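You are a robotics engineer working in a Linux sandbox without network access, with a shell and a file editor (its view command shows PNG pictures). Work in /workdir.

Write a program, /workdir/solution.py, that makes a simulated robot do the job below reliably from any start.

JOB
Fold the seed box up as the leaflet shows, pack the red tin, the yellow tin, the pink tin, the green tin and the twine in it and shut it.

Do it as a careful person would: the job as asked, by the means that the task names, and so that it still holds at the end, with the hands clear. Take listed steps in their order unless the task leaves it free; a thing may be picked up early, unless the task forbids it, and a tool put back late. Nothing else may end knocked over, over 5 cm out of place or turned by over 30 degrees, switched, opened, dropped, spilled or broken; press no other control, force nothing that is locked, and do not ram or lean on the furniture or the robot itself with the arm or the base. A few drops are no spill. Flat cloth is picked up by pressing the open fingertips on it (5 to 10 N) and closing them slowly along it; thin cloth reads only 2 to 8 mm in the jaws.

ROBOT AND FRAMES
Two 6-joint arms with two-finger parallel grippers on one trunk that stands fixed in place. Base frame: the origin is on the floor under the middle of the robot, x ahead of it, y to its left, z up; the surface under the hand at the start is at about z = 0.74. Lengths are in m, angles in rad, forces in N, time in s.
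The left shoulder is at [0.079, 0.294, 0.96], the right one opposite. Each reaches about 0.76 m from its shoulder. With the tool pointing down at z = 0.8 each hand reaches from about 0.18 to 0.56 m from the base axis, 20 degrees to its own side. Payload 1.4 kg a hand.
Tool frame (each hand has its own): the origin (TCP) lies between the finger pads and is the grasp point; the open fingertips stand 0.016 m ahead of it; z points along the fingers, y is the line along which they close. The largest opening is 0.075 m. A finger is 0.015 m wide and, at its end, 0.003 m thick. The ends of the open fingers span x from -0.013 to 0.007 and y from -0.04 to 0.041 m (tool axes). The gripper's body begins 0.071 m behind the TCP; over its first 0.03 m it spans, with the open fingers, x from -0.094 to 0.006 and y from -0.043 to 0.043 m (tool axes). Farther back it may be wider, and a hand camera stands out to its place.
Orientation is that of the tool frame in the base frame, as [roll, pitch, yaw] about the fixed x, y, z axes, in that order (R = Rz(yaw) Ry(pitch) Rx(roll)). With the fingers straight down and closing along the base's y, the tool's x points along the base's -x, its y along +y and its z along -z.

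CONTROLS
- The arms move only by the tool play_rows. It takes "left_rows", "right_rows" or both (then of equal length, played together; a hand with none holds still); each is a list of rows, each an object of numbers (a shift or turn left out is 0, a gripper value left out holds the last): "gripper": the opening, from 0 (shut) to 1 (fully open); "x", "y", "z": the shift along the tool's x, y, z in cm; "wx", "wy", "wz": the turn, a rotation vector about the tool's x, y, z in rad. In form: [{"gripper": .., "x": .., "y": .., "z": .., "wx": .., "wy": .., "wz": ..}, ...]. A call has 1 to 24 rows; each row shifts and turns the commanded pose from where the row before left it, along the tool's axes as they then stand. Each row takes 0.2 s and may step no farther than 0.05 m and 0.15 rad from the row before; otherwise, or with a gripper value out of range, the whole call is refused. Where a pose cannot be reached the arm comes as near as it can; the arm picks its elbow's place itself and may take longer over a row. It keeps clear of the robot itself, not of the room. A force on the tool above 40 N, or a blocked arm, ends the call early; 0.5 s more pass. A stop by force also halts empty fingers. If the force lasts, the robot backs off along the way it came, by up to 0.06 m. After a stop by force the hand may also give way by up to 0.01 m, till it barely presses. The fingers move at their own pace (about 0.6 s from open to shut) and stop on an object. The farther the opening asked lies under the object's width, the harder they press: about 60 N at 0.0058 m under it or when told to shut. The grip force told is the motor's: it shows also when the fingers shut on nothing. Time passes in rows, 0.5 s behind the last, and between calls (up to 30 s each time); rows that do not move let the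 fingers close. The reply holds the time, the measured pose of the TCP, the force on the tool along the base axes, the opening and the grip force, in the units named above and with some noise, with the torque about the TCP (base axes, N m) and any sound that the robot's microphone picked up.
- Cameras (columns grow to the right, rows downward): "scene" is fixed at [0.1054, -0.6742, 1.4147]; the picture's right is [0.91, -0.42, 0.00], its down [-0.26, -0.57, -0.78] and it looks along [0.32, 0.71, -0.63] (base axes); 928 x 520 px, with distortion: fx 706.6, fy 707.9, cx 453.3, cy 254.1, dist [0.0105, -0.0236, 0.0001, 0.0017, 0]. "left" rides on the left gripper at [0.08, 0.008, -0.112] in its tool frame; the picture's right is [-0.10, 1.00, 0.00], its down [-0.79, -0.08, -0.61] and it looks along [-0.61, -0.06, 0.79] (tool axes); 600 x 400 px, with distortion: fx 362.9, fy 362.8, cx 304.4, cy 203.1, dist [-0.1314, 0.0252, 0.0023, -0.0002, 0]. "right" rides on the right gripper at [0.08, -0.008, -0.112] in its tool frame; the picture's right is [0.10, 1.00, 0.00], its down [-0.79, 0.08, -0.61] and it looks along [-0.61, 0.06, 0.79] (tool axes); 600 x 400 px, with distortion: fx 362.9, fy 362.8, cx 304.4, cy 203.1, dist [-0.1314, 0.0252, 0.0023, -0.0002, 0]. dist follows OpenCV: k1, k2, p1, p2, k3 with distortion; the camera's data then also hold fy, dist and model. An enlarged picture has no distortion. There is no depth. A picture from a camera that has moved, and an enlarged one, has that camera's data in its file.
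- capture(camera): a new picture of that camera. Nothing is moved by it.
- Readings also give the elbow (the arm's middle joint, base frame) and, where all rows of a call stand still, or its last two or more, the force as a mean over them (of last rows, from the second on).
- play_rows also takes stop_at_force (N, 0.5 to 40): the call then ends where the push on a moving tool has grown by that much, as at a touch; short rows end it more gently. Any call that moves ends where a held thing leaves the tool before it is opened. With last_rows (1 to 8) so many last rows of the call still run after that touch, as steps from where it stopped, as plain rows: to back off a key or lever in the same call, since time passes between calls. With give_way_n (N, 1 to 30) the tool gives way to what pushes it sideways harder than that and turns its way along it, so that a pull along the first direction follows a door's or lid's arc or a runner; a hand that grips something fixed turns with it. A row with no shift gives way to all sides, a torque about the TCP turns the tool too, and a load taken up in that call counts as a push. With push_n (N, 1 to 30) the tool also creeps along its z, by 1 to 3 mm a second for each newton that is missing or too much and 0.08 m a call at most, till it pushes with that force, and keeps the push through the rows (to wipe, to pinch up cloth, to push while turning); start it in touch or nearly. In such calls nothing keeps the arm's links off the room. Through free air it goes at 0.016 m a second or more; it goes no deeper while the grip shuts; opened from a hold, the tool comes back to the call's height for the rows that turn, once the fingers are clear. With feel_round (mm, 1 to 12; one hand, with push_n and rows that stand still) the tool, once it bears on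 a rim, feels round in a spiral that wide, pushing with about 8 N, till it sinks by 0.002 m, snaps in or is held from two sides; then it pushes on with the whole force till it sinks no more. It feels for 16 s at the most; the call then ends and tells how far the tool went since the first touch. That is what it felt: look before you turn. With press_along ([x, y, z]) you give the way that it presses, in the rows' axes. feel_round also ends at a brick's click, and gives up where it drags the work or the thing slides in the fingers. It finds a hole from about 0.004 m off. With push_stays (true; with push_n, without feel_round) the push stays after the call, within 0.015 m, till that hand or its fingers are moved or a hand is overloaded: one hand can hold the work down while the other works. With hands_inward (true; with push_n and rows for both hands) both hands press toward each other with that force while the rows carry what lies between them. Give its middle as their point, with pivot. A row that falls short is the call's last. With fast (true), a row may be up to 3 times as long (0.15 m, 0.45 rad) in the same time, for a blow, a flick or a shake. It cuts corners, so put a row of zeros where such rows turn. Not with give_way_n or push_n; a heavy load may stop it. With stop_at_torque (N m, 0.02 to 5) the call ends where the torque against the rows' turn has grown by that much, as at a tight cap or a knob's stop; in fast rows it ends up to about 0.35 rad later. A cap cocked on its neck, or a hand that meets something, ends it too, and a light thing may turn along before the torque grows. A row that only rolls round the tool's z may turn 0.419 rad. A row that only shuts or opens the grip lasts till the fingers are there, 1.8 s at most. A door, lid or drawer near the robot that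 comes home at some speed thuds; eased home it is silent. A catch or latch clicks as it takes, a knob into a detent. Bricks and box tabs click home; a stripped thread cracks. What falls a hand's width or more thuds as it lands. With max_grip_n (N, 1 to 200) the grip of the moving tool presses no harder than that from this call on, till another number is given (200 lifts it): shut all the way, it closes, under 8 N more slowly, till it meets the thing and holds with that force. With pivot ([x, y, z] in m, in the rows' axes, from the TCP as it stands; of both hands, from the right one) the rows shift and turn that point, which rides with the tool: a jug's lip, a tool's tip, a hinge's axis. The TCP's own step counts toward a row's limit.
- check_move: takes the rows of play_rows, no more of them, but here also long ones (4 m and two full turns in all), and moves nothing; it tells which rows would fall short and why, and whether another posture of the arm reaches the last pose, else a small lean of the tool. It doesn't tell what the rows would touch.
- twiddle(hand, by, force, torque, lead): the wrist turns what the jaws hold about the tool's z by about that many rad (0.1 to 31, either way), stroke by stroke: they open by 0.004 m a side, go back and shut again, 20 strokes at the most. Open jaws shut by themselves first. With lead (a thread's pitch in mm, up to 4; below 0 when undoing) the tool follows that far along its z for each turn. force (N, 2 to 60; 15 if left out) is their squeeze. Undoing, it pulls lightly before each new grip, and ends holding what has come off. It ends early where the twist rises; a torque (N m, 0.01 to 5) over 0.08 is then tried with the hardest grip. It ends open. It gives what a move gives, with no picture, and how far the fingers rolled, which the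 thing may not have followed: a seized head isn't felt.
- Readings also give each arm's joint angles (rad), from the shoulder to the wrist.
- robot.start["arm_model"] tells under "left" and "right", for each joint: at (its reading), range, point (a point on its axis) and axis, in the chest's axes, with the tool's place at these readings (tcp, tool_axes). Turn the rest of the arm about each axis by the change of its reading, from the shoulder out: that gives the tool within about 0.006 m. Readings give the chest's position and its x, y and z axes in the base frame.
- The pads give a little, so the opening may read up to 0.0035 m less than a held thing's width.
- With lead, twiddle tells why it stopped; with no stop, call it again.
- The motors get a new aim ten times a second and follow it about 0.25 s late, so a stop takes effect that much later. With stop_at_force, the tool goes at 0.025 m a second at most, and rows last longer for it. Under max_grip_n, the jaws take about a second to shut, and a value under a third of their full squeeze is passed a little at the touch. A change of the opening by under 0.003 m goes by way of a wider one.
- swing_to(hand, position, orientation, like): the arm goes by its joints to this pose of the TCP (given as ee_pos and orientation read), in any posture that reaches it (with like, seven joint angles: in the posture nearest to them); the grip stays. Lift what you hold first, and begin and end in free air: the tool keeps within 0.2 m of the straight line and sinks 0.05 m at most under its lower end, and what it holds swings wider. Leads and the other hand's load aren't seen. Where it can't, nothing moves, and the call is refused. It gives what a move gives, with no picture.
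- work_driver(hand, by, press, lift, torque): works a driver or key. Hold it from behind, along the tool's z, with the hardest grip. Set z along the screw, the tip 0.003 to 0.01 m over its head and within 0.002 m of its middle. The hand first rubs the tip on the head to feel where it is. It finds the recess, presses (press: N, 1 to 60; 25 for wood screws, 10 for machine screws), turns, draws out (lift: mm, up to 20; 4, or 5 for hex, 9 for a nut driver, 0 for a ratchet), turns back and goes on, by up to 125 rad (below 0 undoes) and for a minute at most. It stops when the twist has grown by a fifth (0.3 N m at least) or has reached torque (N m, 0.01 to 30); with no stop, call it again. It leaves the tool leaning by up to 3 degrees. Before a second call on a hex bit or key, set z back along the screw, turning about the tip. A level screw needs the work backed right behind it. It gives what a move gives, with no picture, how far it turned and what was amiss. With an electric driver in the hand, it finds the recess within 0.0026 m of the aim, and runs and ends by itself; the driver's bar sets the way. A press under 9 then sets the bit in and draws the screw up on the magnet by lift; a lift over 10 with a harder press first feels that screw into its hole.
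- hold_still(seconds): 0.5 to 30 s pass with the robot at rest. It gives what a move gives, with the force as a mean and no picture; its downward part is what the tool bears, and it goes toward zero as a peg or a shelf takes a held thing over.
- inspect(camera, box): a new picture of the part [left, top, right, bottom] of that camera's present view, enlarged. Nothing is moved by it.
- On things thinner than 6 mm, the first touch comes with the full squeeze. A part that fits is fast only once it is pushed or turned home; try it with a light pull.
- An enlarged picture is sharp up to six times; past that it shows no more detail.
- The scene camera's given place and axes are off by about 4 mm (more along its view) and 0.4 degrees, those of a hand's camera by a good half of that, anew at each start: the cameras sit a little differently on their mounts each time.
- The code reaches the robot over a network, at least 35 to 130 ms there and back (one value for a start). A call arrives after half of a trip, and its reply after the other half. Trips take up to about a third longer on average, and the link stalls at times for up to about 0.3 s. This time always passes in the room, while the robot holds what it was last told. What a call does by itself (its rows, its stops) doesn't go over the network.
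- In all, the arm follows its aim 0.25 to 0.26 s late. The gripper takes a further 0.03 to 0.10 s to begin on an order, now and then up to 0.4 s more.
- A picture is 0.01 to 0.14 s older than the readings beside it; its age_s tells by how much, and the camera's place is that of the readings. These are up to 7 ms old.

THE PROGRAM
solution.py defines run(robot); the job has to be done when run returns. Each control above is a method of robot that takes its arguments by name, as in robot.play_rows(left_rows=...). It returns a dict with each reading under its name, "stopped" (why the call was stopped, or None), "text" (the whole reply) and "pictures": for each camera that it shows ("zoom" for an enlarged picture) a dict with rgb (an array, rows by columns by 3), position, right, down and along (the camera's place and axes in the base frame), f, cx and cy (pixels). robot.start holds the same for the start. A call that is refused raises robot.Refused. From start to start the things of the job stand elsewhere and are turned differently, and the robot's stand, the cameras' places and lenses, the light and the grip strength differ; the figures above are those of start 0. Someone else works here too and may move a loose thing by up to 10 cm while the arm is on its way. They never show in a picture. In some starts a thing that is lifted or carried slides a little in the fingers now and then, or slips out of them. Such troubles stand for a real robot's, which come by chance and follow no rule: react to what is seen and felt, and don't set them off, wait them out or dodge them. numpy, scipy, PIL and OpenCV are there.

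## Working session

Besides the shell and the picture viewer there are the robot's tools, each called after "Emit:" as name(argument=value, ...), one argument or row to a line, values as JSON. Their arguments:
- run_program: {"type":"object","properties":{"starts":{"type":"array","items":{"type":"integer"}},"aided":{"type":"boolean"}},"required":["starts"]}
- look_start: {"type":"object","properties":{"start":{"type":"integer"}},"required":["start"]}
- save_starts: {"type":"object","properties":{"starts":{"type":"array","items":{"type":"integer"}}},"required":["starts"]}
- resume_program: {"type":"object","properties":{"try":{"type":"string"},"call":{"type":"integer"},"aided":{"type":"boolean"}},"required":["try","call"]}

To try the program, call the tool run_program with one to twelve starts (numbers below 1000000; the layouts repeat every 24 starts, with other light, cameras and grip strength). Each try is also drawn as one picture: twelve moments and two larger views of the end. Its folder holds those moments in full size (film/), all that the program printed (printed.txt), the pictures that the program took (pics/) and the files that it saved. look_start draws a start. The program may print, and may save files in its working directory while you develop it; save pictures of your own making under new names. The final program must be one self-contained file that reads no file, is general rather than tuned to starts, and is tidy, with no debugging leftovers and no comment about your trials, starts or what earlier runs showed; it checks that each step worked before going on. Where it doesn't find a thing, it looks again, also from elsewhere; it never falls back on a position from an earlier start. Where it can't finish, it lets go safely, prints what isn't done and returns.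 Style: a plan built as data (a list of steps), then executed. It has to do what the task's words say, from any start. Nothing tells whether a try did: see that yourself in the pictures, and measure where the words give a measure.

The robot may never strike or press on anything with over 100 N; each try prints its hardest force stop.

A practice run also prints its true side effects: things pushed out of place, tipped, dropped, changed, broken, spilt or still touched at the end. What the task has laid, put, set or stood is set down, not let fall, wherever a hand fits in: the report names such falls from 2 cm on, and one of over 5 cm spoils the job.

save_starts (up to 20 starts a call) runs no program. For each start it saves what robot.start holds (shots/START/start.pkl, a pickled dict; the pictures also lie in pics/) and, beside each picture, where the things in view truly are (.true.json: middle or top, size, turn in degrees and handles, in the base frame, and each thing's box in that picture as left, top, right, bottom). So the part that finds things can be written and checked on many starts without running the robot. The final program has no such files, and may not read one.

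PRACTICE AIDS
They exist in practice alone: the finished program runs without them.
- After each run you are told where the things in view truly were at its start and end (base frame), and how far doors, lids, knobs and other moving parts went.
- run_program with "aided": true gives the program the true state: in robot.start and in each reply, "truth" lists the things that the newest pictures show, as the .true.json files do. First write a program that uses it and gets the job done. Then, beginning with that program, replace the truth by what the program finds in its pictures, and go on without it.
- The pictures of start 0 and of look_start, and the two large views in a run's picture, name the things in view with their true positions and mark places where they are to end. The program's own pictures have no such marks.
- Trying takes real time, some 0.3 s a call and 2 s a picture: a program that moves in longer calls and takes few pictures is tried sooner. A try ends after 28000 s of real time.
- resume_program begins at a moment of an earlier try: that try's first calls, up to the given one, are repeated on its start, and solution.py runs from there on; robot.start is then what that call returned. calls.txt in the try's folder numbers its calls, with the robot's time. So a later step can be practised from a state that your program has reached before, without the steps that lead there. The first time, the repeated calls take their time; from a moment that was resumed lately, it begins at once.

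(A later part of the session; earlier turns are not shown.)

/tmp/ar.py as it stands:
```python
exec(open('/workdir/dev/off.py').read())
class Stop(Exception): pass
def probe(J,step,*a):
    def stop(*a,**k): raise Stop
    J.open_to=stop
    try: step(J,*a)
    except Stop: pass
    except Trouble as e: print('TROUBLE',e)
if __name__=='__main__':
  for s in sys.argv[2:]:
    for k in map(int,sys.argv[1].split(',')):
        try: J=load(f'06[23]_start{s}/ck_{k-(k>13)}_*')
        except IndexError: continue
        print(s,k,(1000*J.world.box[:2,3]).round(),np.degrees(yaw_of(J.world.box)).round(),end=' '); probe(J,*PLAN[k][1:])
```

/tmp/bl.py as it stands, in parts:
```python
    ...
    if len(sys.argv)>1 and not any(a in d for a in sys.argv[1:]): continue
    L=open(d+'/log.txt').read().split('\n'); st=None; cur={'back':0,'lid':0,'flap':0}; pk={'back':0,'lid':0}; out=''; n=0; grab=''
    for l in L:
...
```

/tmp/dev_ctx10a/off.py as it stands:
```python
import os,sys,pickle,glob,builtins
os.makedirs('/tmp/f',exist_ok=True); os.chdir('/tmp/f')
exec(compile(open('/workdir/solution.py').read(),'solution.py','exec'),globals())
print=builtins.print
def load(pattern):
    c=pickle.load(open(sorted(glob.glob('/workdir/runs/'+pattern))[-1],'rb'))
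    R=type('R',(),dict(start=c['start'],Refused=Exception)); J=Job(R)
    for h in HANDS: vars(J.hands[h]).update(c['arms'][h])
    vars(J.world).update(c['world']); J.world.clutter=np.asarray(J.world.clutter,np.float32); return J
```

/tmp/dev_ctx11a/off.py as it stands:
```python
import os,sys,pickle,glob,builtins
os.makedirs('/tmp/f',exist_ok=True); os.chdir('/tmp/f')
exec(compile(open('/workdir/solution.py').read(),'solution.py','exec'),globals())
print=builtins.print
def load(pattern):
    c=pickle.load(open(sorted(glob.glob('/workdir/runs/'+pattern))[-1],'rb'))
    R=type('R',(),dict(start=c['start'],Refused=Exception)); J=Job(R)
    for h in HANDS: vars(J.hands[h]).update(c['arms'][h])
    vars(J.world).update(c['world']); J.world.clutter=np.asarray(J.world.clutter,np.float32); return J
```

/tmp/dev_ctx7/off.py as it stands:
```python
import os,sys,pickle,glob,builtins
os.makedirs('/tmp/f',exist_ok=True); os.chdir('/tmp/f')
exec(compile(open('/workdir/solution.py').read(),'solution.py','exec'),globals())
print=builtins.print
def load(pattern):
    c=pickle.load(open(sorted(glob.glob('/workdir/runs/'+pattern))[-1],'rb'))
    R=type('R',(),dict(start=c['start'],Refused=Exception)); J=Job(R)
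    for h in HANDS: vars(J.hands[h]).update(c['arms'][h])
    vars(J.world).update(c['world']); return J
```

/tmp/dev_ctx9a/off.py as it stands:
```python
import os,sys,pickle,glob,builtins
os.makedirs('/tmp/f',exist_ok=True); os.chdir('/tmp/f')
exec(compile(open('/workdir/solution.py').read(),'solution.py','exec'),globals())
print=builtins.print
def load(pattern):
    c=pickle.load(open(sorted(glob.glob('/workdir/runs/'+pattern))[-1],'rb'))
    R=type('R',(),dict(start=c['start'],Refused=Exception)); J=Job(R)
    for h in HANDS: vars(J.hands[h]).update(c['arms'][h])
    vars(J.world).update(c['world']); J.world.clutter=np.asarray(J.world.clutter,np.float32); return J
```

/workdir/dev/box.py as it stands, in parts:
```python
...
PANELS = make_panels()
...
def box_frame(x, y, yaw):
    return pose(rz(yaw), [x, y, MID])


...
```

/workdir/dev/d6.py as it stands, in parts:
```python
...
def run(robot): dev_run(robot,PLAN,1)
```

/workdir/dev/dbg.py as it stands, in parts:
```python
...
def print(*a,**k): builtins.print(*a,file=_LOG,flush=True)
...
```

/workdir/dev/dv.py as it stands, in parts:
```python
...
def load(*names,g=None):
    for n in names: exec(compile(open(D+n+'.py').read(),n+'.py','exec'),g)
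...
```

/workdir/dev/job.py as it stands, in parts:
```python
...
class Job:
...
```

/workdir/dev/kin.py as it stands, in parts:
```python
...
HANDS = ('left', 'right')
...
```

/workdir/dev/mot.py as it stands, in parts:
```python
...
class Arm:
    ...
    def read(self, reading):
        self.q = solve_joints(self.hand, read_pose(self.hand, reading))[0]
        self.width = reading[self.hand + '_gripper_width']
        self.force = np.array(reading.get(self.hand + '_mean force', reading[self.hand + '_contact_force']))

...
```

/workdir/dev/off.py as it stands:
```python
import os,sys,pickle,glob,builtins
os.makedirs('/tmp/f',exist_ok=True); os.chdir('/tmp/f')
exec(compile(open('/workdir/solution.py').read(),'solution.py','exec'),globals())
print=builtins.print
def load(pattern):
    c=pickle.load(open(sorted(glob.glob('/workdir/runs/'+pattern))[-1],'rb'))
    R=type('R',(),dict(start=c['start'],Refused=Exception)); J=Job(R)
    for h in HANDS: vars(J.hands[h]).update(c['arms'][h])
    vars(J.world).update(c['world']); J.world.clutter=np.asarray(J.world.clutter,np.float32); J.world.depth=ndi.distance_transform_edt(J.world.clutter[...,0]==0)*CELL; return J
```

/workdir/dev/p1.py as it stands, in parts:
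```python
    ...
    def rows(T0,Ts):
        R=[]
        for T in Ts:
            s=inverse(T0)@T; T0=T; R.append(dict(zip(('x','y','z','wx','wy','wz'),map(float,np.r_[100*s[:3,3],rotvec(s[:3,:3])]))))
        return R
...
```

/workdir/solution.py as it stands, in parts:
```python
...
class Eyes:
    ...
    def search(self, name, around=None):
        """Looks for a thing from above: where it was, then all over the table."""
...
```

View /tmp/o.png

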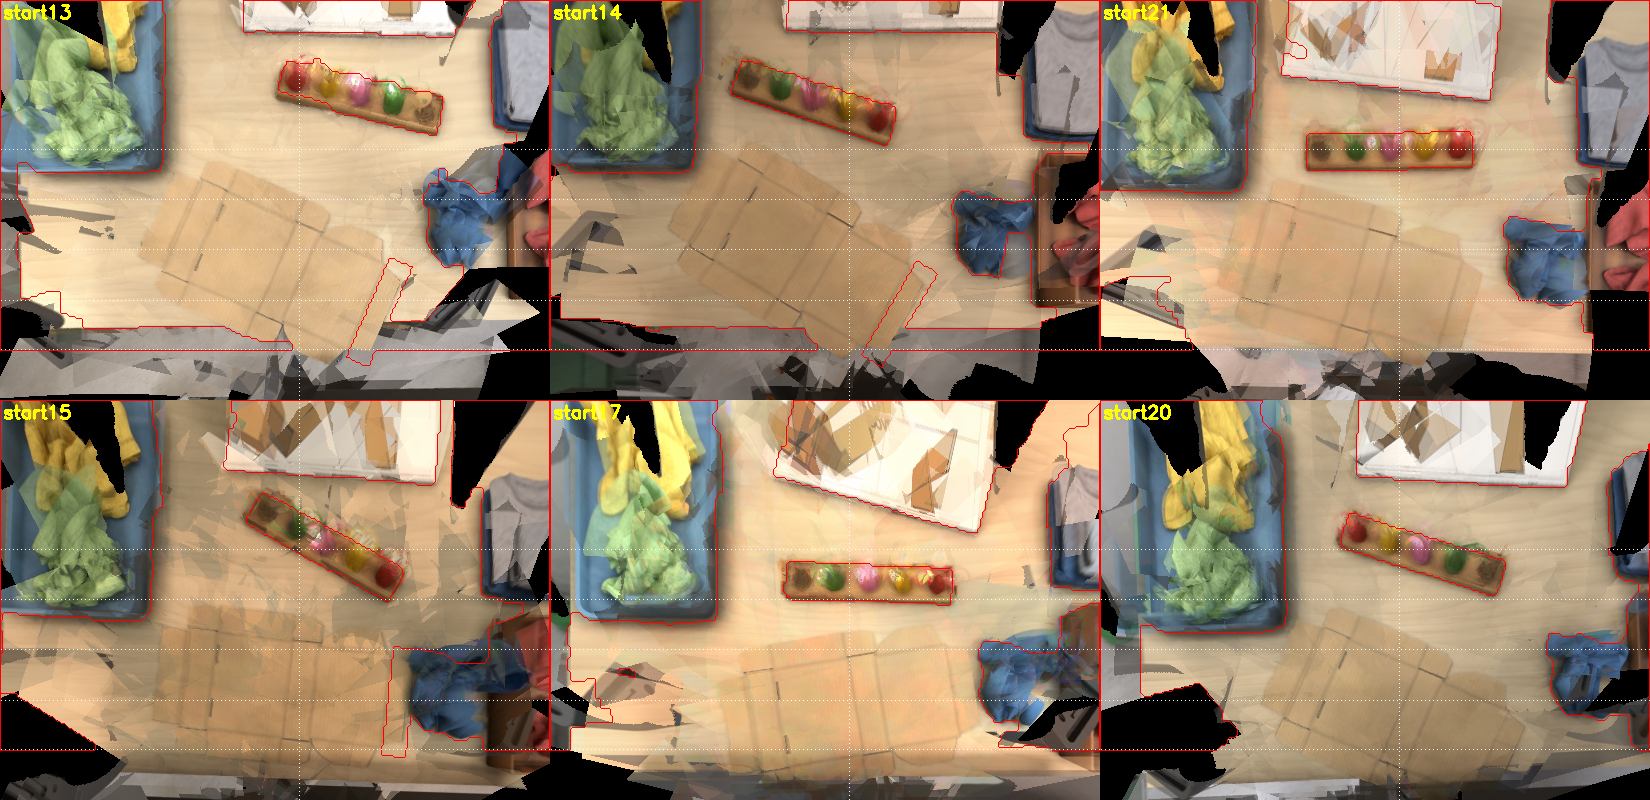

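```bash
cd /workdir; cat > /tmp/t5.py <<'E'
exec(open('/tmp/ar.py').read().split("if __name__")[0])
def walls(J):
    J.world.fold.update({n:90 for n in PANELS if 'side' in n or n.endswith('ear')},front=89,top=88,inner=92)
for s,b in ((20,(0.391-0.009,0.034+0.006,-12+2.5)),(17,(0.373,0.083,-9)),(15,(0.367,0.19,13.5))):
    J=load(f'069_start{s}/ck_1_*'); J.world.fold['far side']=85
    print('##',s); probe(J,Job.place,'walls')
    walls(J); J.world.box=box_frame(b[0],b[1],np.radians(b[2]))
    probe(J,Job.wing,'near wing')
    for k in range(1,4):
        J.setbacks=k; probe(J,Job.place,'walls' if s!=15 else 'wing',0.001)
    J.setbacks=0
    probe(J,Job.drag,box_frame(0.375,b[1],0))
E
python3 /tmp/t5.py; tail -90 runs/068_start20/calls.txt | cut -c1-150 | awk 'NR%1==0' | head -90
```

```text
## 20
place [375.  40.] -6.0 room 12 gain 93.0
TROUBLE the hands cannot get at the box where it lies
place [375.  40.] -6.0 room 12 gain 3.1
place [380.  40.] -9.0 room 13 gain -0.3
place [380.  40.] -9.0 room 13 gain 0.3
## 17
place [375.  80.] -9.0 room 16 gain 123.1
TROUBLE the hands cannot get at the box where it lies
place [375.  80.] -9.0 room 16 gain 0.0
place [370.  80.] -6.0 room 10 gain 1.2
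place [370.  80.] -6.0 room 10 gain 0.8
## 15
place [365. 150.] 3.0 room 10 gain 97.1
arrange 0.0086 ['right', -230, -1, -15] [-10, -145]
place [375. 170.] 0.0 room 27 gain 9.9
place [370. 170.] -3.0 room 35 gain 9.9
place [375. 180.] 12.0 room 13 gain 2.5
429 852.5 s capture
430 855.6 s play_rows
431 857.4 s play_rows
432 858.7 s play_rows
433 859.5 s play_rows
434 860.2 s play_rows
435 862.0 s play_rows
436 862.0 s capture
437 865.4 s play_rows
438 865.4 s capture
439 870.8 s play_rows
440 872.0 s play_rows
441 876.2 s play_rows
442 881.2 s play_rows
443 881.2 s capture
444 884.5 s play_rows
445 884.6 s capture
446 888.7 s play_rows
447 890.3 s play_rows
448 890.3 s capture
449 893.5 s play_rows
450 894.3 s play_rows
451 895.0 s play_rows
452 896.8 s play_rows
453 898.0 s play_rows
454 898.8 s play_rows
455 899.6 s play_rows
456 901.3 s play_rows
457 901.4 s capture
458 905.2 s play_rows
459 905.3 s capture
460 910.7 s play_rows
461 911.7 s play_rows
462 916.5 s play_rows
463 920.9 s play_rows
464 920.9 s capture
465 925.4 s play_rows
466 925.5 s capture
467 929.9 s play_rows
468 935.1 s play_rows
469 935.2 s capture
470 938.4 s play_rows
471 939.3 s play_rows
472 940.0 s play_rows
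473 941.8 s play_rows
474 943.1 s play_rows
475 943.8 s play_rows
476 944.6 s play_rows
477 946.3 s play_rows
478 946.4 s capture
479 950.3 s play_rows
480 950.4 s capture
481 956.3 s play_rows
482 957.4 s play_rows
483 962.6 s play_rows
484 966.6 s play_rows
485 966.6 s capture
486 969.8 s play_rows
487 969.8 s capture
488 975.6 s play_rows
489 979.2 s play_rows
490 983.0 s play_rows
491 983.0 s capture
492 987.0 s play_rows
493 988.0 s play_rows
494 988.7 s play_rows
495 990.5 s play_rows
496 991.2 s play_rows
497 992.0 s play_rows
498 992.8 s play_rows
499 994.5 s play_rows
500 994.6 s capture
501 998.2 s play_rows
502 998.3 s capture
503 1004.0 s play_rows
504 1005.4 s play_rows
505 1007.5 s play_rows
506 1012.1 s play_rows
507 1012.1 s capture
508 1015.9 s play_rows
509 1016.6 s play_rows
510 1018.8 s play_rows
511 1019.8 s play_rows
512 1021.2 s play_rows
513 1022.7 s play_rows
514 1024.1 s play_rows
515 1026.1 s play_rows
516 1030.9 s play_rows
517 1034.5 s play_rows
518 1035.4 s play_rows
```

View /workdir/runs/068_start20/film.png

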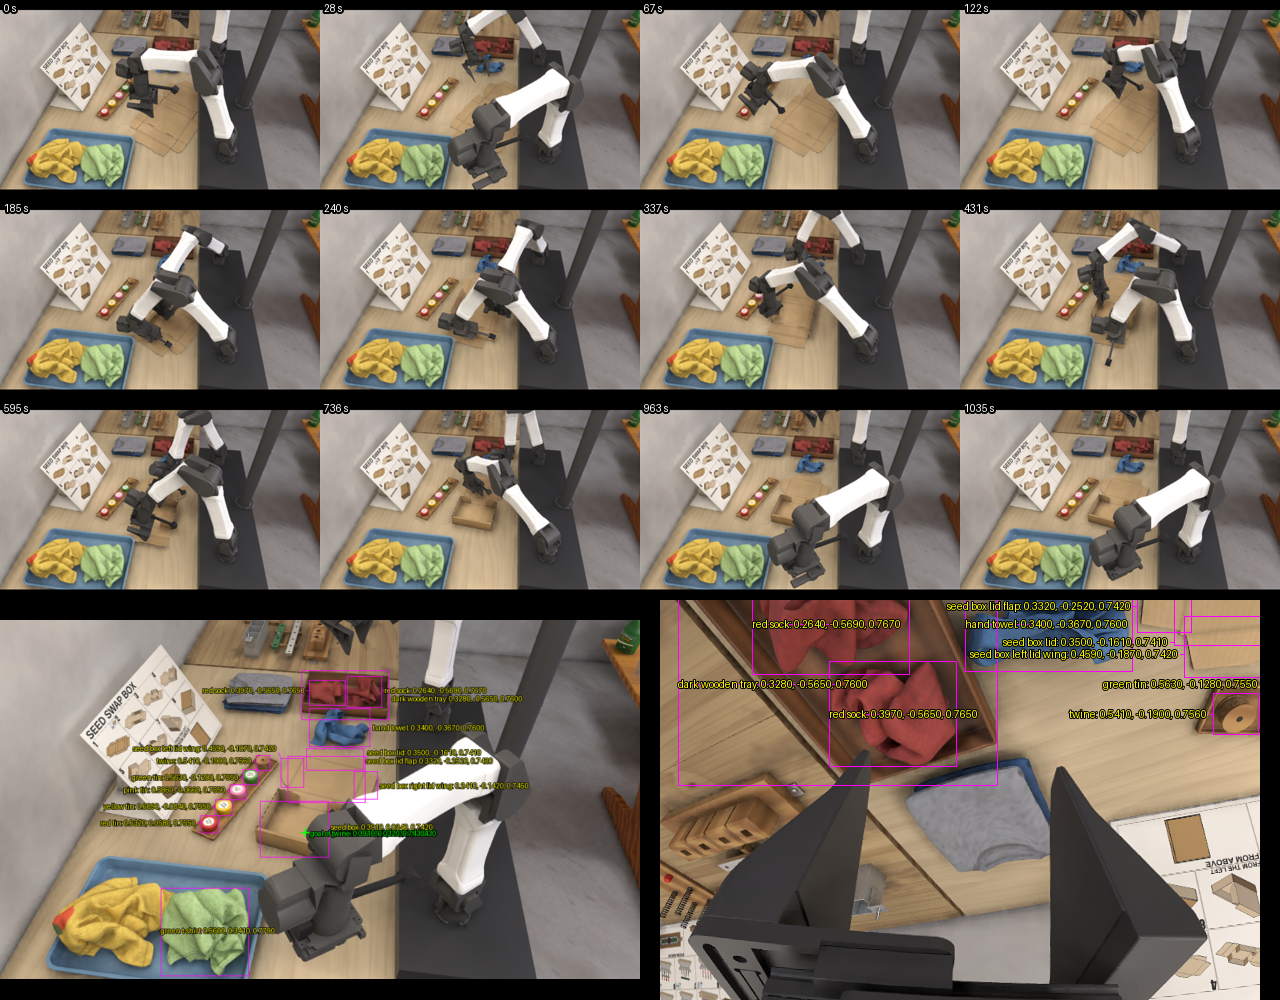

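```bash
cd /workdir; grep -H "TROUBLE" runs/06[2367]_start*/log.txt | grep -i "blocked" | sed -E 's/runs\///; s/\/log.txt//; s/; the comm.*//' | cut -c1-210; cat /tmp/bl.py; F="== 12" N=70 A=1 dev/lg 067 58
```

```text
062_start1:TROUBLE [<1769 in front>, <1635 in get_at>, <1565 in pin>] stopped in row 8 (right hand): the arm was blocked (hand on something outside)
063_start24:TROUBLE [<1908 in wing>, <1679 in raise_panel>, <1614 in lift_edge>] stopped in row 4 (right hand): the arm was blocked (hand on something outside)
063_start25:TROUBLE [<1908 in wing>, <1679 in raise_panel>, <1614 in lift_edge>] stopped in row 4 (right hand): the arm was blocked (hand on something outside)
063_start28:TROUBLE [<1908 in wing>, <1679 in raise_panel>, <1614 in lift_edge>] stopped in row 4 (right hand): the arm was blocked (hand on something outside)
063_start33:TROUBLE [<1908 in wing>, <1679 in raise_panel>, <1614 in lift_edge>] stopped in row 4 (right hand): the arm was blocked (hand on something outside)
063_start33:TROUBLE [<2075 in shut>, <2091 in swing_lid>, <1511 in move>] stopped in row 3 (right hand): the arm was blocked (hand on something outside)
066_start28:TROUBLE [<1943 in wing>, <1703 in raise_panel>, <1629 in lift_edge>] stopped in row 4 (right hand): the arm was blocked (hand on something outside)
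067_start49:TROUBLE [<1956 in wing>, <1711 in raise_panel>, <1667 in bend>] stopped in row 1 (right hand): the arm was blocked (hand on something outside)
067_start57:TROUBLE [<1846 in front>, <1697 in get_at>, <1612 in pin>] stopped in row 8 (right hand): the arm was blocked (hand on something outside)
import re,glob,sys
for d in sorted(glob.glob('/workdir/runs/06[6-9]_start*')+glob.glob('/workdir/runs/07*_start*')):
    if len(sys.argv)>1 and not any(a in d for a in sys.argv[1:]): continue
    L=open(d+'/log.txt').read().split('\n'); st=None; cur={'back':0,'lid':0,'flap':0}; pk={'back':0,'lid':0}; out=''; n=0; grab=''
    for l in L:
        if l.startswith('=='):
            st=int(l.split()[1])
            if st==15: out+=f" peaks b{pk['back']} l{pk['lid']} grab {grab} rest b{cur['back']} l{cur['lid']} f{cur['flap']} |"
        for k,v in re.findall(r'\b(back|lid|flap)=(-?\d+)',l): cur[k]=int(v)
        if st==14:
            for k in pk: pk[k]=max(pk[k],cur[k])
            m=re.search(r'\] [RL] (\S+) (\S+) (\S+) .* w(3\d)\.',l)
            if m and int(m[3])>150: grab=f"({m[2]},{m[3]}) b{cur['back']} l{cur['lid']} f{cur['flap']}"
        if st==20 and '] R' in l:
            n+=1
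            if n in(1,3,5,7):
                m=re.search(r'n (\S+) (\S+) (\S+)',l); out+=f" b{cur['back']} l{cur['lid']} n{m[2]},{m[3]};"
    print(d[-11:].replace('start',''),out, 'DONE' if 'DONE' in L[-2] else '')
## 58
== 12 far wing up
arrange -0.0022 ['right', -215, 1, -30] [10, -185]
  view 0  share 0.86 score 46 lead 101 doubt 3.1 {}
look v91 err -2 2 1 | 
[1121] L 9 -184 4 e -1 1 2 w0.0/36 n 4 -1 -16 | 
[1126] R 144 -215 0 e 0 0 2 w74.5/0 n 0 0 -1 | 
[1128] R 130 -213 -2 e -5 2 -1 w75.0/2 n -6 0 -5 | 
[1129] R 91 -215 -4 e -6 0 -4 w74.6/1 n -4 0 -12 | 
level -1.2
[1130] R 92 -215 -3 e -5 0 -3 w74.6/1 n -4 0 -12 | 
level -0.7
[1132] R 99 -215 -3 e 0 0 -3 w60.6/4 n -5 -1 -12 | 
[1132] R 69 -217 -3 e -4 -2 -5 w55.2/8 n -5 0 -13 | FW=1
[1134] R 74 -216 -3 e -5 -1 -4 w53.9/8 n -5 0 -13 | FW=5
[1136] R 70 -216 -4 e -10 -1 -5 w39.1/0 n -3 0 -11 | FW=0
[1138] R 53 -217 -9 e -27 -2 -10 w0.4/17 n -1 1 -12 | 
[1139] R 82 -217 -0 e 2 -2 -2 w0.4/16 n -1 0 -6 | 
[1141] R 147 -215 47 e 1 0 2 w74.5/0 n 0 0 -1 | box 388 153 -1
  view 0  share 0.82 score 37 lead 43 doubt 4.5 {'FW': 1}
  view 1  share 0.88 score 90 lead 80 doubt 2.4 {'FW': 4}
look v93 err -3 3 1 FW:4/0 | 
[1155] R 146 -215 0 e 2 0 2 w74.5/0 n 0 0 -0 | 
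[1156] R 134 -213 -2 e -1 2 -1 w74.9/2 n -7 -1 -4 | 
[1158] R 99 -213 3 e -31 2 -13 w74.7/0 n -4 0 1 | 
[1159] R 88 -211 13 e -35 4 -12 w74.6/0 n -1 0 1 | 
[1160] R 69 -216 28 e -6 -1 -6 w74.6/0 n 0 -1 1 | 
[1162] R 60 -215 17 e 0 0 -4 w74.6/0 n -1 -1 2 | 
[1162] R 58 -216 5 e 3 -1 -2 w74.6/0 n -1 -1 2 | 
[1173] R 91 -216 75 e -1 -1 -1 w74.6/0 n 0 0 0 | NBE=88
  view 0  share 0.91 score 93 lead 20 doubt 3.3 {'FW': 43}
  view 1  share 0.93 score 182 lead 2 doubt 3.2 {'FW': 28}
  view 2  share 0.93 score 324 lead 123 doubt 2.5 {'FW': 10}
look v96 err -1 1 0 FW:10/0 FS:86/89 | 
[1200] R 146 -215 4 e 3 0 5 w74.6/0 n 0 1 -1 | 
[1202] R 130 -215 -2 e -5 0 -1 w74.8/2 n -6 0 -5 | 
[1204] R 91 -213 3 e -38 2 -12 w74.8/0 n -3 0 0 | 
[1205] R 88 -212 16 e -33 3 -8 w74.6/0 n -1 0 0 | 
[1207] R 72 -215 27 e -4 0 -4 w74.6/0 n 0 -1 1 | 
[1208] R 65 -216 19 e 1 -1 -1 w74.6/0 n 0 0 0 | 
[1209] R 61 -216 9 e 2 -1 -1 w74.6/0 n -1 0 1 | 
[1210] R 60 -216 4 e 2 -1 -2 w74.6/0 n -1 0 1 | 
[1222] R 89 -215 74 e 0 0 -1 w74.6/0 n 0 0 0 | 
  view 0  share 0.91 score 91 lead 14 doubt 3.2 {'FW': 45}
  view 1  share 0.93 score 195 lead 33 doubt 3.2 {'FW': 3}
  view 2  share 0.94 score 295 lead 91 doubt 2.9 {'FW': 3}
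look v99 err -1 2 0 | 
[1263] R 145 -215 0 e 1 0 2 w74.5/0 n 0 0 -0 | 
[1265] R 132 -213 -2 e -3 2 -1 w74.8/2 n -6 0 -4 | 
[1266] R 92 -215 -3 e -5 0 -3 w74.8/0 n -4 0 -13 | 
level -1.4
[1268] R 93 -215 -2 e -4 0 -2 w74.8/1 n -4 0 -13 | 
level -0.7
[1271] R 105 -216 -4 e 7 -1 -4 w45.0/6 n -7 -1 -11 | 
[1272] R 87 -217 -2 e -2 -2 -4 w36.3/8 n -5 0 -13 | 
[1274] R 91 -217 -2 e -6 -2 -4 w35.2/9 n -4 0 -13 | FW=2
[1276] R 84 -217 -4 e -14 -2 -6 w16.0/0 n -2 1 -12 | FW=0
[1280] R 78 -217 -6 e -20 -2 -8 w0.7/0 n -1 2 -12 | 
[1281] R 98 -218 -0 e 0 -3 -2 w0.8/0 n 0 1 -7 | 
[1284] R 149 -214 48 e 3 1 3 w74.7/0 n 0 0 -0 | 
  view 0  share 0.85 score 48 lead 33 doubt 5.2 {'FW': 1}
look v100 err -1 3 1 | 
[1295] R 142 -215 -0 e -1 0 1 w74.5/0 n 0 0 -1 | 
[1297] R 133 -213 -2 e -2 2 -1 w74.8/2 n -7 -1 -4 | 
[1299] R 128 -212 9 e -2 3 -7 w74.8/2 n -10 -3 4 | FW=12
[1300] R 84 -211 4 e -39 4 -21 w74.4/0 n -2 -3 5 | FW=0
[1302] R 61 -216 20 e -9 -1 -11 w74.4/0 n -1 -2 3 | 
[1304] R 55 -216 3 e 0 -1 -7 w74.5/0 n -1 -2 3 | 
[1315] R 84 -215 66 e -4 0 -9 w74.8/0 n -1 -2 3 | 
  view 0  share 0.91 score 89 lead 10 doubt 3.3 {'FW': 42}
  view 1  share 0.95 score 194 lead 22 doubt 2.9 {'FW': 2}
```

```bash
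cd /workdir; sed -n 1614p runs/063_start24/solution.py; sed -n 1629p runs/066_start28/solution.py; for r in 063_start24 063_start25 063_start33; do grep -B4 "TROUBLE.*lift_edge.*blocked" runs/$r/log.txt | cut -c1-110; done; cat > /tmp/ws.py <<'E'
import re,glob,sys,numpy as np
K=int(sys.argv[1]); rows=[]
for d in sorted(glob.glob('/workdir/runs/06[2-9]_start*')+glob.glob('/workdir/runs/07*_start*')):
    try: L=open(d+'/log.txt').read().split('\n')
    except: continue
    st=None; box=None; cur=None
    for l in L:
        if l.startswith(('--','TROUBLE')) and cur is not None:
            cur['end']='ok' if l.startswith('--') else ('blocked' if 'blocked' in l else 'force' if 'force on' in l else l.split(']')[1].split('|')[0][:34]); cur['rot']=box[2]-cur['box'][2]; rows.append(cur); cur=None
        m=re.search(r'box (\d+) (-?\d+) (-?\d+)',l)
        if m: box=list(map(int,m.groups()))
        if l.startswith('=='): st=int(l.split()[1])
        m=re.match(r"arrange (\S+) \['(\w)\w+', (-?\d+), (-?\d+), (-?\d+)\] \[(-?\d+), (-?\d+)\]",l)
        if m and st==K: cur=dict(d=d[-11:].replace('_start','_').strip('/'),sc=round(1000*float(m[1])),c=(m[2],int(m[4]),int(m[5]),int(m[3])),p=(int(m[6]),int(m[7])),box=box,f=None,n=0,press='',bends=0)
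        if cur:
            if cur['f'] is None and l.startswith('['): cur['f']=l.split(' n ')[1].split('|')[0].split()[2]
            if l.startswith('level') and not prev2.startswith('level'): cur['n']+=1; cur['press']=prev.split(' n ')[1].split('|')[0].split()[2]
        prev2=globals().get('prev',''); prev=l
for r in sorted(rows,key=lambda r:(r['c'][:3],r['box'][1])): print(*r['c'],'|',*r['box'],'| pin',*r['p'],r['f'],'| press',r['press'],'lifts',r['n'],r['end'],r['d'])
E
python3 /tmp/ws.py 12
```

```text
            self.move(hand, *[crease.inner(length - opening, 1.5, opening, lean, press, speed=0.1) for lean in leans], max_grip_n=squeeze * strength, loose=True)
            self.move(hand, *keys, max_grip_n=squeeze * strength, loose=True)
level -0.7
[973] R 96 -218 -3 e -3 -3 -3 w67.2/6 n -5 0 -14 | 
[974] R 62 -218 -2 e -4 -3 -3 w64.2/11 n -6 1 -16 | FW=4
[975] R 64 -218 -2 e -6 -3 -3 w64.2/10 n -5 1 -15 | FW=9
TROUBLE [<1908 in wing>, <1679 in raise_panel>, <1614 in lift_edge>] stopped in row 4 (right hand): the arm wa
level -0.6
[777] R 94 -233 -3 e -4 -3 -3 w68.1/4 n -5 0 -13 | 
[779] R 62 -234 -2 e -3 -4 -4 w65.0/12 n -6 0 -15 | FW=3
[780] R 64 -234 -2 e -5 -4 -3 w64.6/10 n -5 0 -14 | FW=8
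TROUBLE [<1908 in wing>, <1679 in raise_panel>, <1614 in lift_edge>] stopped in row 4 (right hand): the arm wa
level 0.3
[1150] R 96 -217 0 e -3 -2 0 w68.5/4 n -4 1 -13 | 
[1151] R 62 -218 0 e -3 -3 -1 w65.9/6 n -5 1 -15 | FW=3
[1152] R 63 -218 1 e -4 -3 -1 w65.1/11 n -5 1 -14 | FW=9
TROUBLE [<1908 in wing>, <1679 in raise_panel>, <1614 in lift_edge>] stopped in row 4 (right hand): the arm wa
l -1 -30 -200 | 369 248 -3 | pin -20 -255 -18 | press -13 lifts 1 ok 062_1
l 1 30 -200 | 388 166 0 | pin 40 -255 -15 | press -12 lifts 1 ok 067_56
l 1 30 -200 | 368 257 3 | pin 40 -255 -11 | press -13 lifts 1 ok 064_25
l 1 30 -200 | 366 257 2 | pin 40 -255 -12 | press -13 lifts 1 ok 066_25
r -1 30 -230 | 372 130 -6 | pin 40 -145 -19 | press -13 lifts 1 ok 062_6
r -1 30 -230 | 380 148 -8 | pin 10 -145 -14 | press  lifts 0  the box has shifted  067_54
r -1 30 -230 | 383 155 -7 | pin 10 -145 -13 | press -12 lifts 1  the box has shifted  067_54
r -1 30 -230 | 384 158 -8 | pin 10 -145 -15 | press -13 lifts 2 ok 063_30
r -1 30 -215 | 393 172 -11 | pin -20 -145 -19 | press  lifts 0 ok 067_54
r -1 30 -230 | 391 229 -5 | pin 10 -145 -13 | press -12 lifts 2 ok 066_33
r -1 30 -215 | 398 238 -8 | pin -20 -145 -18 | press  lifts 0 ok 063_33
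r -1 30 -215 | 395 239 -5 | pin -20 -145 -18 | press -13 lifts 1 blocked 063_33
r -1 30 -230 | 369 244 0 | pin -20 -145 -20 | press -13 lifts 1 ok 067_52
r -1 30 -230 | 373 245 0 | pin -20 -145 -18 | press  lifts 0 ok 063_28
r -1 30 -230 | 368 245 1 | pin -20 -145 -17 | press -12 lifts 1 blocked 064_28
r -1 30 -230 | 368 245 1 | pin 10 -145 -19 | press  lifts 0 ok 064_28
r -1 30 -230 | 362 246 2 | pin -20 -145 -21 | press -13 lifts 1 ok 062_4
r -1 30 -230 | 367 247 2 | pin -20 -145 -19 | press -12 lifts 1 blocked 063_28
r -1 30 -230 | 395 251 -4 | pin -20 -145 -20 | press -11 lifts 2 ok 067_57
r -1 30 -230 | 366 253 0 | pin -20 -145 -20 | press  lifts 0 ok 063_25
r -1 30 -230 | 366 254 1 | pin 10 -145 -18 | press -13 lifts 1 blocked 063_25
r -1 30 -230 | 371 254 0 | pin -20 -145 -20 | press -13 lifts 1 ok 067_49
r -1 30 -230 | 374 255 0 | pin -20 -145 -20 | press -12 lifts 1 blocked 066_28
r -1 30 -215 | 374 255 0 | pin -20 -145 -20 | press  lifts 0 ok 066_28
r 1 -30 -230 | 379 59 -5 | pin -20 -145 -18 | press -15 lifts 2 ok 066_27
r 1 -30 -230 | 382 62 -1 | pin -20 -145 -20 | press -15 lifts 1 ok 067_51
r 1 -30 -230 | 381 84 0 | pin 10 -185 -15 | press -14 lifts 1 ok 066_31
r 1 -30 -230 | 380 85 0 | pin 10 -185 -16 | press -15 lifts 1 ok 062_7
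r 1 -30 -230 | 382 86 1 | pin 10 -185 -15 | press -14 lifts 1 ok 067_55
r 1 -30 -230 | 380 88 0 | pin 10 -185 -15 | press -14 lifts 1 ok 064_31
r 1 -30 -230 | 378 89 0 | pin -20 -185 -15 | press  lifts 0 ok 062_2
r 1 -30 -215 | 381 94 1 | pin -20 -145 -14 | press -13 lifts 2 ok 062_8
r 1 -30 -215 | 389 96 1 | pin -20 -145 -14 | press -13 lifts 1 ok 063_32
r 1 -30 -215 | 388 136 -2 | pin -20 -185 -15 | press -13 lifts 1 ok 062_10
r 1 -30 -215 | 380 145 -1 | pin -20 -145 -19 | press -13 lifts 1 ok 062_0
r 1 -30 -215 | 380 147 -1 | pin -20 -145 -20 | press -14 lifts 1 blocked 063_24
r 1 -30 -230 | 379 147 -2 | pin -20 -185 -15 | press  lifts 0 ok 063_24
r 1 -30 -215 | 387 153 -1 | pin 10 -185 -16 | press -13 lifts 2  the far wing does not come up  067_58
r 1 -30 -230 | 388 153 -1 | pin -20 -145 -22 | press -12 lifts 2 ok 067_58
r 1 -30 -230 | 378 167 -1 | pin 10 -185 -15 | press -13 lifts 1 ok 067_48
r 1 -15 -230 | 387 139 -1 | pin -20 -145 -18 | press -12 lifts 1 ok 063_34
r 1 0 -230 | 367 35 2 | pin -20 -145 -19 | press -15 lifts 1 ok 064_27
r 1 0 -230 | 372 37 1 | pin -20 -145 -18 | press -16 lifts 1 ok 062_3
r 1 0 -230 | 371 79 0 | pin -20 -145 -19 | press -15 lifts 2 ok 067_50
r 1 0 -230 | 369 83 1 | pin -20 -145 -19 | press -15 lifts 1 ok 063_26
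r 1 0 -230 | 374 83 0 | pin -20 -145 -19 | press -16 lifts 1 ok 067_59
r 1 0 -230 | 376 88 0 | pin -20 -145 -20 | press -15 lifts 1 ok 063_29
r 1 0 -230 | 371 89 1 | pin -20 -145 -19 | press -15 lifts 1 ok 063_35
r 1 0 -230 | 375 90 1 | pin -20 -145 -19 | press -16 lifts 1  the far wing does not stay up  062_2
r 1 0 -230 | 369 90 1 | pin -20 -145 -19 | press -15 lifts 1 blocked 064_35
r 1 0 -230 | 377 90 0 | pin -20 -145 -19 | press -15 lifts 1 ok 067_53
r 1 0 -230 | 375 91 0 | pin -20 -145 -18 | press  lifts 0 force 062_5
r 1 0 -230 | 376 91 0 | pin -20 -145 -18 | press -16 lifts 1 ok 062_5
r 1 0 -230 | 369 91 1 | pin -20 -145 -19 | press  lifts 0 ok 064_35
r 1 0 -230 | 375 92 3 | pin -20 -145 -19 | press -16 lifts 1 ok 062_11
r 1 0 -230 | 367 93 2 | pin -20 -145 -19 | press -16 lifts 1 ok 066_35
```

```bash
cd /workdir; python3 /tmp/ws.py 10 | awk '{k=$1" "$2" "$3; if($0 ~ /lifts 1 ok/){n[k]++; s[k]=s[k]" ("$6","$7","$8")"} else print} END{for(k in n) print k, n[k], "ok:", s[k]}'; cat > /tmp/pf.py <<'E'
exec(open('/tmp/ar.py').read().split("if __name__")[0])
import cProfile,pstats
J=load('067_start58/ck_12_*')
cProfile.run("probe(J,Job.wing,'far wing')",'/tmp/prof'); pstats.Stats('/tmp/prof').sort_stats('cumtime').print_stats(16)
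E
python3 /tmp/pf.py | cut -c1-120 | grep -v "^$"
```

```text
l -1 30 -200 | 387 141 -1 | pin -10 -255 -17 | press  lifts 0 force 067_58
r -1 -30 -215 | 369 47 -1 | pin -40 -165 -18 | press -25 lifts 1 force 062_2
r -1 -15 -215 | 380 34 5 | pin -40 -165 -16 | press -18 lifts 2 ok 064_31
r -1 -15 -215 | 353 66 0 | pin 20 -165 -19 | press  lifts 0 force 066_27
r -1 -15 -230 | 365 73 2 | pin -10 -165 -17 | press  lifts 0 force 067_51
r 1 30 -230 | 402 129 -10 | pin 20 -165 -21 | press  lifts 0 force 067_58
r 1 30 -215 | 388 135 -12 | pin -10 -145 -18 | press  lifts 0  right hand out of reach, approach 062_0
r 1 30 -230 | 378 144 -8 | pin 20 -165 -19 | press  lifts 0  right hand out of reach, approach 063_24
r 1 30 -230 | 365 255 2 | pin -40 -145 -19 | press  lifts 0 ok 067_49
r 1 30 -230 | 372 259 0 | pin 20 -165 -19 | press -22 lifts 1 blocked 067_49
r 1 30 16 ok:  (379,94,-1) (390,94,-2) (376,134,-7) (392,135,-4) (378,144,-8) (383,231,-6) (395,239,-5) (369,241,2) (384,244,-7) (369,245,1) (370,248,-3) (369,250,1) (367,255,1) (374,255,0) (369,258,3) (367,258,2)
r -1 -30 4 ok:  (384,21,-5) (368,41,1) (382,54,-2) (380,95,-2)
r 1 15 1 ok:  (359,199,7)
r -1 -15 15 ok:  (372,24,2) (379,30,6) (383,33,6) (373,35,1) (368,35,2) (375,45,4) (368,46,1) (372,47,5) (366,52,3) (361,54,1) (353,66,0) (366,73,1) (380,99,4) (381,146,5) (386,152,8)
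r 1 0 1 ok:  (372,130,-6)
l -1 30 5 ok:  (395,124,-10) (383,133,-2) (378,162,3) (382,165,1) (395,193,-3)Traceback (most recent call last):
  File "/tmp/pf.py", line 3, in <module>
    J=load('067_start58/ck_12_*')
  File "<string>", line 6, in load
IndexError: list index out of range
```

```bash
cd /workdir; ls runs/067_start58 | head; ls runs/067_start5*/ck_12* runs/06[236]_*/ck_1_* | wc -l;  ls runs/*/ck_1_* | sed 's/runs\///; s/\/.*//' | tr '\n' ' '; grep -B6 "TROUBLE.*force on" runs/067_start58/log.txt runs/066_start27/log.txt runs/067_start51/log.txt runs/062_start5/log.txt -h | cut -c1-170
```

```text
calls.txt
film.png
log.txt
printed.txt
solution.py
v000.pkl
v001.pkl
v002.pkl
v003.pkl
v004.pkl
30
013_start4 013_start5 054_start0 054_start1 054_start10 054_start11 054_start2 054_start3 054_start4 054_start5 054_start6 054_start7 054_start8 054_start9 055_start0 055_start1 055_start2 055_start4 055_start5 055_start6 056_start0 056_start1 056_start11 056_start2 056_start4 056_start5 056_start6 056_start8 058_start0 058_start1 058_start10 058_start11 058_start2 058_start3 058_start4 058_start5 058_start6 058_start7 058_start8 058_start9 059_start10 059_start5 059_start6 059_start8 062_start0 062_start1 062_start10 062_start11 062_start2 062_start3 062_start4 062_start5 062_start6 062_start7 062_start8 062_start9 063_start24 063_start25 063_start26 063_start27 063_start28 063_start29 063_start30 063_start31 063_start32 063_start33 063_start34 063_start35 064_start25 064_start27 064_start28 064_start31 064_start33 064_start35 065_start27 065_start30 065_start33 066_start25 066_start27 066_start28 066_start31 066_start33 066_start35 069_start13 069_start14 069_start15 069_start17 069_start18 069_start20 069_start21 -- call 398 t 764 cpu 13
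== 10 near wing up
arrange -0.0009 ['right', -230, 1, 30] [20, -165]
  view 0  share 0.89 score 114 lead 114 doubt 2.9 {}
look v67 err -1 0 0 FBE:90/83 | lid=-0
[785] L 16 -165 3 e -4 0 2 w0.0/39 n -4 0 -21 | 
TROUBLE [<1956 in wing>, <1710 in raise_panel>, <1624 in lift_edge>] stopped in row 4 (right hand): the force on the tool passed its limit at 40 N (the readings are from 
--
look v72 err 2 2 0 FBE:87/83 | 
arrange -0.005 ['left', -200, -1, 30] [-10, -255]
  view 0  share 0.86 score 51 lead 51 doubt 3.6 {}
  view 1  share 0.93 score 239 lead 239 doubt 1.7 {}
look v74 err 0 -5 0 | 
[871] R -25 -261 -4 e -15 -6 -5 w0.1/39 n -2 1 -17 | 
TROUBLE [<1956 in wing>, <1710 in raise_panel>, <1624 in lift_edge>] stopped in row 4 (left hand): the force on the tool passed its limit at 40 N (the readings are from a
--
-- call 458 t 909 cpu 15
== 10 near wing up
arrange -0.0024 ['right', -215, -1, -15] [20, -165]
  view 0  share 0.91 score 68 lead 161 doubt 2.9 {}
look v86 err 2 1 -0 | 
[928] L 14 -160 -4 e -6 5 -6 w0.4/38 n -4 0 -19 | 
TROUBLE [<1943 in wing>, <1703 in raise_panel>, <1617 in lift_edge>] stopped in row 2 (right hand): the force on the tool passed its limit at 40 N (the readings are from 
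--
-- call 342 t 704 cpu 18
== 10 near wing up
arrange 0.0075 ['right', -230, -1, -15] [-10, -165]
  view 0  share 0.90 score 55 lead 113 doubt 3.1 {}
look v64 err 3 1 -0 | 
[727] L -16 -162 -4 e -6 3 -5 w0.0/36 n -4 0 -17 | 
TROUBLE [<1956 in wing>, <1710 in raise_panel>, <1624 in lift_edge>] stopped in row 2 (right hand): the force on the tool passed its limit at 40 N (the readings are from 
--
== 12 far wing up
arrange 0.0016 ['right', -230, 1, 0] [-20, -145]
  view 0  share 0.84 score 40 lead 89 doubt 3.4 {}
look v69 err 0 3 -0 NW:99/103 | 
[718] L -23 -143 -3 e -3 2 -5 w0.0/38 n 4 0 -18 | 
[722] R 147 -229 3 e 4 1 5 w74.6/0 n 0 0 -1 | 
TROUBLE [<1876 in wing>, <1648 in raise_panel>, <1577 in lift_edge>] stopped in row 2 (right hand): the force on the tool passed its limit at 40 N (the readings are from ls: cannot access 'runs/067_start5*/ck_12*': No such file or directory
```

```bash
cd /workdir; sed -i 's/067_start58/063_start34/' /tmp/pf.py; python3 /tmp/pf.py | cut -c1-130 | grep -v "^$"; du -sh runs
```

```text
12G	runsTraceback (most recent call last):
  File "/tmp/pf.py", line 3, in <module>
    J=load('063_start34/ck_12_*')
  File "<string>", line 6, in load
IndexError: list index out of range
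```

```bash
cd /workdir; ls -la runs/063_start34/ck* runs/062_start10/ck* | cut -c24-; cat > /tmp/pf.py <<'E'
exec(open('/tmp/ar.py').read().split("if __name__")[0])
import cProfile,pstats
J=load('063_start34/ck_1_*'); J.world.fold.update({n:90 for n in PANELS if 'side' in n or n.endswith('ear')},front=89,top=88,inner=92); J.world.fold['near wing']=100; J.world.box=box_frame(.38,.14,0)
cProfile.run("probe(J,Job.wing,'far wing')",'/tmp/prof'); pstats.Stats('/tmp/prof').sort_stats('cumtime').print_stats(16)
E
python3 /tmp/pf.py | cut -c1-130 | grep -v "^$"
```

```text
t 9554379 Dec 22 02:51 runs/062_start10/ck_1_101.0.pkl
t 9554431 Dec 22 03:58 runs/063_start34/ck_1_189.7.pkl
arrange -0.0011 ['right', -230, 1, -15] [-20, -185]
Tue Dec 22 12:37:39 2026    /tmp/prof
         1377676 function calls in 2.224 seconds
   Ordered by: cumulative time
   List reduced from 171 to 16 due to restriction <16>
   ncalls  tottime  percall  cumtime  percall filename:lineno(function)
        1    0.000    0.000    2.224    2.224 {built-in method builtins.exec}
        1    0.000    0.000    2.224    2.224 <string>:1(<module>)
        1    0.000    0.000    2.224    2.224 <string>:3(probe)
        1    0.000    0.000    2.224    2.224 solution.py:1959(wing)
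        1    0.000    0.000    2.224    2.224 solution.py:1706(raise_panel)
        1    0.001    0.001    2.220    2.220 solution.py:1695(get_at)
        1    0.016    0.016    2.196    2.196 solution.py:1572(arrange)
        1    0.016    0.016    1.294    1.294 solution.py:1556(holds)
     3867    0.299    0.000    0.795    0.000 solution.py:506(gap_between_arms)
     3072    0.020    0.000    0.580    0.000 solution.py:367(joints)
     5583    0.461    0.000    0.461    0.000 {built-in method scipy.spatial._distance_pybind.cdist_euclidean}
     3072    0.021    0.000    0.286    0.000 solution.py:281(wrist_sag)
      672    0.043    0.000    0.259    0.000 solution.py:548(gap_to_box)
     1734    0.057    0.000    0.255    0.000 solution.py:304(balls)
     5478    0.092    0.000    0.229    0.000 solution.py:91(chain)
```

```bash
cd /workdir; cat > /tmp/fm.py <<'E'
exec(open('/tmp/ar.py').read().split("if __name__")[0])
def state(J,k):
    f=J.world.fold; f.update(dict.fromkeys(f,0.0))
    for n,(name,a) in {1:('far side',84),3:('near side',84),4:('far front ear',88),5:('near front ear',88),6:('far back ear',88),7:('near back ear',88),10:('near wing',100),12:('far wing',100)}.items():
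        if k>n: f[name]=a
    if k==9: f.update(front=50,inner=36)
    if k>9: f.update({'far side':90,'near side':90},front=89,top=88,inner=92)
    if k>14: f.update(back=22,lid=8,flap=62)
def score(J,k):
    global print
    out=[]; print=lambda *a,**k:out.append(' '.join(map(str,a))); probe(J,*STEPS[k]); print=builtins.print
    if 'TROUBLE' in ' '.join(out): return '  --   '
    o=min(out,key=lambda o:float(o.split()[1])); m=re.search(r"(\w)\w+', (-?\d+), (-?\d+), (-?\d+)",o); pitch=int(m[3] if 4<=k<=7 else m[4])
    return f"{1000*float(o.split()[1]):3.0f}{m[1]}{pitch:<3}"
STEPS={1:(Job.side,'far side'),3:(Job.side,'near side'),4:(Job.ear,'far front ear'),5:(Job.ear,'near front ear'),6:(Job.ear,'far back ear'),7:(Job.ear,'near back ear'),8:(Job.front,),9:(Job.roll,),10:(Job.wing,'near wing'),12:(Job.wing,'far wing'),14:(Job.flap,),20:(Job.shut,)}
if __name__=='__main__':
  J=load('063_start34/ck_1_*'); J.world.clutter=np.ones((2,2,2))
  for h in HANDS: J.hands[h].error*=0
  for k in map(int,sys.argv[1:]):
    state(J,k); print('step',k,STEPS[k][1:],'y=20,90,160,230,300 x yaw -10,0,10')
    for x in {12:(0.3,0.335,0.375,0.42)}.get(k,(0.34,0.375,0.42)):
        row=[]
        for y in (0.02,0.09,0.16,0.23,0.3):
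            for yaw in (-10,0,10):
                J.world.box=box_frame(x,y,np.radians(yaw)); row.append(score(J,k))
            row.append('|')
        print(f'{1000*x:.0f}',''.join(row),flush=True)
E
export OMP_NUM_THREADS=1; time (python3 /tmp/fm.py 3 4 5 6 7 > /tmp/a.txt & python3 /tmp/fm.py 8 9 10 12 14 20 > /tmp/b.txt; wait); cat /tmp/a.txt /tmp/b.txt
```

```text
step 3 ('near side',) y=20,90,160,230,300 x yaw -10,0,10
340   --     --     --   |  --     --     --   |  --     --     --   |  --     --     --   |  --     --     --   |
375  10r0   10r0   10l0  | 12r0   11r0    9l0  |  9l0   11l0   10l0  |  9l0    9l0    9l0  |  6l0    5l0    6l0  |
420  12r0   11r0   12r0  | 13l0   12l0   11l0  |  9l0   11l0   11l0  |  8l0    8l0    9l0  |  4l0    5l0    5l0  |
step 4 ('far front ear',) y=20,90,160,230,300 x yaw -10,0,10
340  18l0   20l0   20l0  | 19l0   20l0   20l0  | 20l0   20l0   20l0  | 20l0   20l0   20l0  | 19l0   20l0   20l0  |
375  18l0   18l0   20l0  | 18l0   19l0   20l0  | 18l0   20l0   20l0  | 20l0   20l0   20l0  | 20l0   20l0   20l0  |
420  10l-30 15l-15 18l0  | 15l-15 18l0   18l0  | 18l0   18l0   18l0  | 18l0   18l0   18l0  | 18l0   18l0   18l0  |
step 5 ('near front ear',) y=20,90,160,230,300 x yaw -10,0,10
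340  20l0   15l15   --   | 20l0   15l15   --   | 20l0   15l15   --   | 20l0   15l15   --   | 20l0   15l15   --   |
375  20l0   20l0   15l15 | 20l0   20l0   20l0  | 20l0   20l0   20l0  | 20l0   20l0   20l0  | 20l0   20l0   19l0  |
420  20l0   20l0   17l15 | 20l0   20l0   20l0  | 20l0   20l0   20l0  | 20l0   20l0   19l0  | 20l0   20l0   19l0  |
step 6 ('far back ear',) y=20,90,160,230,300 x yaw -10,0,10
340  19r0   18r0   18r0  | 16l0   17l0    5l0  | 18l0   18l0   18l0  | 18l0   18l0   18l0  | 15l0   18l0   18l0  |
375  18r0   18r0   15r-15|  8r0    --     --   | 17l0   17l0   17l0  | 18l0   17l0   17l0  | 18l0   18l0   18l0  |
420   5r0   -2r-15  --   |  --     --     --   |  --     --     --   | 17l0   13l0    9l0  | 17l0   17l0   17l0  |
step 7 ('near back ear',) y=20,90,160,230,300 x yaw -10,0,10
340   --    14r15  19r0  |  --    12l0   18r0  |  --    13l15  17l0  |  --    13l15  18l0  |  --    13l15  18l0  |
375  18l0   18r0   19r0  | 18l0   18l0   19r0  | 18l0   18l0   18l0  | 18l0   18l0   18l0  | 18l0   18l0   18l0  |
420  18l0   19r0   19r0  | 18l0   18l0   19r0  | 18l0   18l0   18l0  | 18l0   18l0   18l0  | 18l0   18l0   17l0  |
step 8 () y=20,90,160,230,300 x yaw -10,0,10
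340  -2l15   5l15  12l15 | -2l15   4l15   7l15 | -2l15   3l15   5l15 | -1l15   1l15   3l15 | -1l15  -0l15   1l15 |
375   7l15   8l15  13l15 |  4l15   5l15   8l15 |  3l15   4l15   5l15 |  1l15   2l15   3l15 |  0l15   1l15   1l15 |
420   6l15   9l15  10l22 |  4l15   6l15   8l15 |  2l15   4l15   5l15 |  1l15   2l15   3l15 | -0l15   0l15   1l15 |
step 9 () y=20,90,160,230,300 x yaw -10,0,10
340  13l0   14l0   16l0  | 10l0   11l0   13l0  | 10l0    8l0    9l0  |  5l0    6l0    6l0  |  3l0    4l0    4l0  |
375  12l0   14l0   16l0  | 11l0   10l0   12l0  | 10l0    8l0    9l0  |  5l0    5l0    6l0  |  3l0    3l0    1l0  |
420   --     8l0   15l0  |  6l0    9l0   11l0  |  6l0    7l0    8l0  |  4l0    5l0    6l0  | -2l0    0l0    1l0  |
step 10 ('near wing',) y=20,90,160,230,300 x yaw -10,0,10
340   --     --    10r0  |  --     --    14r0  |  --     --     7r-30|  --     --     4l30 |  --     --     0l30 |
375   --     5r-30  5r-15|  --     7r-30 11r0  |  --     4l30   8r-15|  --     1l30   3l30 | -4l-15  3l30   0r30 |
420   5r-30  3r-30  0r-30|  5l30   6r-30  5r-30|  1l30   4l30   8r-15|  4l30   0l30   2l30 | 10l-15  2l30   0r30 |
step 12 ('far wing',) y=20,90,160,230,300 x yaw -10,0,10
300   3r-30  2r-30  3r0  | -4r30   5r-30  3r0  | -2r30  -0l30   7r-30| -2r30   1l30   3l30 |  4l-30  5l-30  0l30 |
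335   3r-30  2r-30  2r0  | -1r-30  5r-30  3r0  |  0l30   5l30   6r-30|  3l30   0l30   3l30 |  6l-15  7l-30 -0l30 |
375   3r-30  1r-30  1r-30|  1r-30  4r-30  4r-30|  0l30   2r-30 -1r-30|  8l-30  0l30   3l30 |  7l-15  6l-30 -0l30 |
420   3r-30  1r-15  --   |  2r-30  3r-30  --   | -2r30   5r-30  --   |  8l-30 -6l-30  --   |  6l-15  6l-30 -6l-30|
step 14 () y=20,90,160,230,300 x yaw -10,0,10
340  19r0   18r0   18r0  | 19r0   19r0   19r0  | 19r0   19r0   16r0  |  5r15  15r15  15r15 |  --     2r30   9r30 |
375  19r0   18r0   18r0  | 19r0   19r0   18r0  | 16r0   16r0   15r15 |  9r30  13r15  14r15 |  1r-30  1r30   8r30 |
420  18r0   18r0   14r0  | 19r0   17r0   14r15 | 15r15  15r15  14r15 | 10r30  10r30  10r30 | -2r-30  --     --   |
step 20 () y=20,90,160,230,300 x yaw -10,0,10Traceback (most recent call last):
  File "/tmp/fm.py", line 25, in <module>
    J.world.box=box_frame(x,y,np.radians(yaw)); row.append(score(J,k))
                                                           ~~~~~^^^^^
  File "/tmp/fm.py", line 13, in score
    o=min(out,key=lambda o:float(o.split()[1])); m=re.search(r"(\w)\w+', (-?\d+), (-?\d+), (-?\d+)",o); pitch=int(m[3] if 4<=k<=7 else m[4])
ValueError: min() iterable argument is empty

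real	5m18.617s
user	8m2.352s
sys	0m0.119s
```

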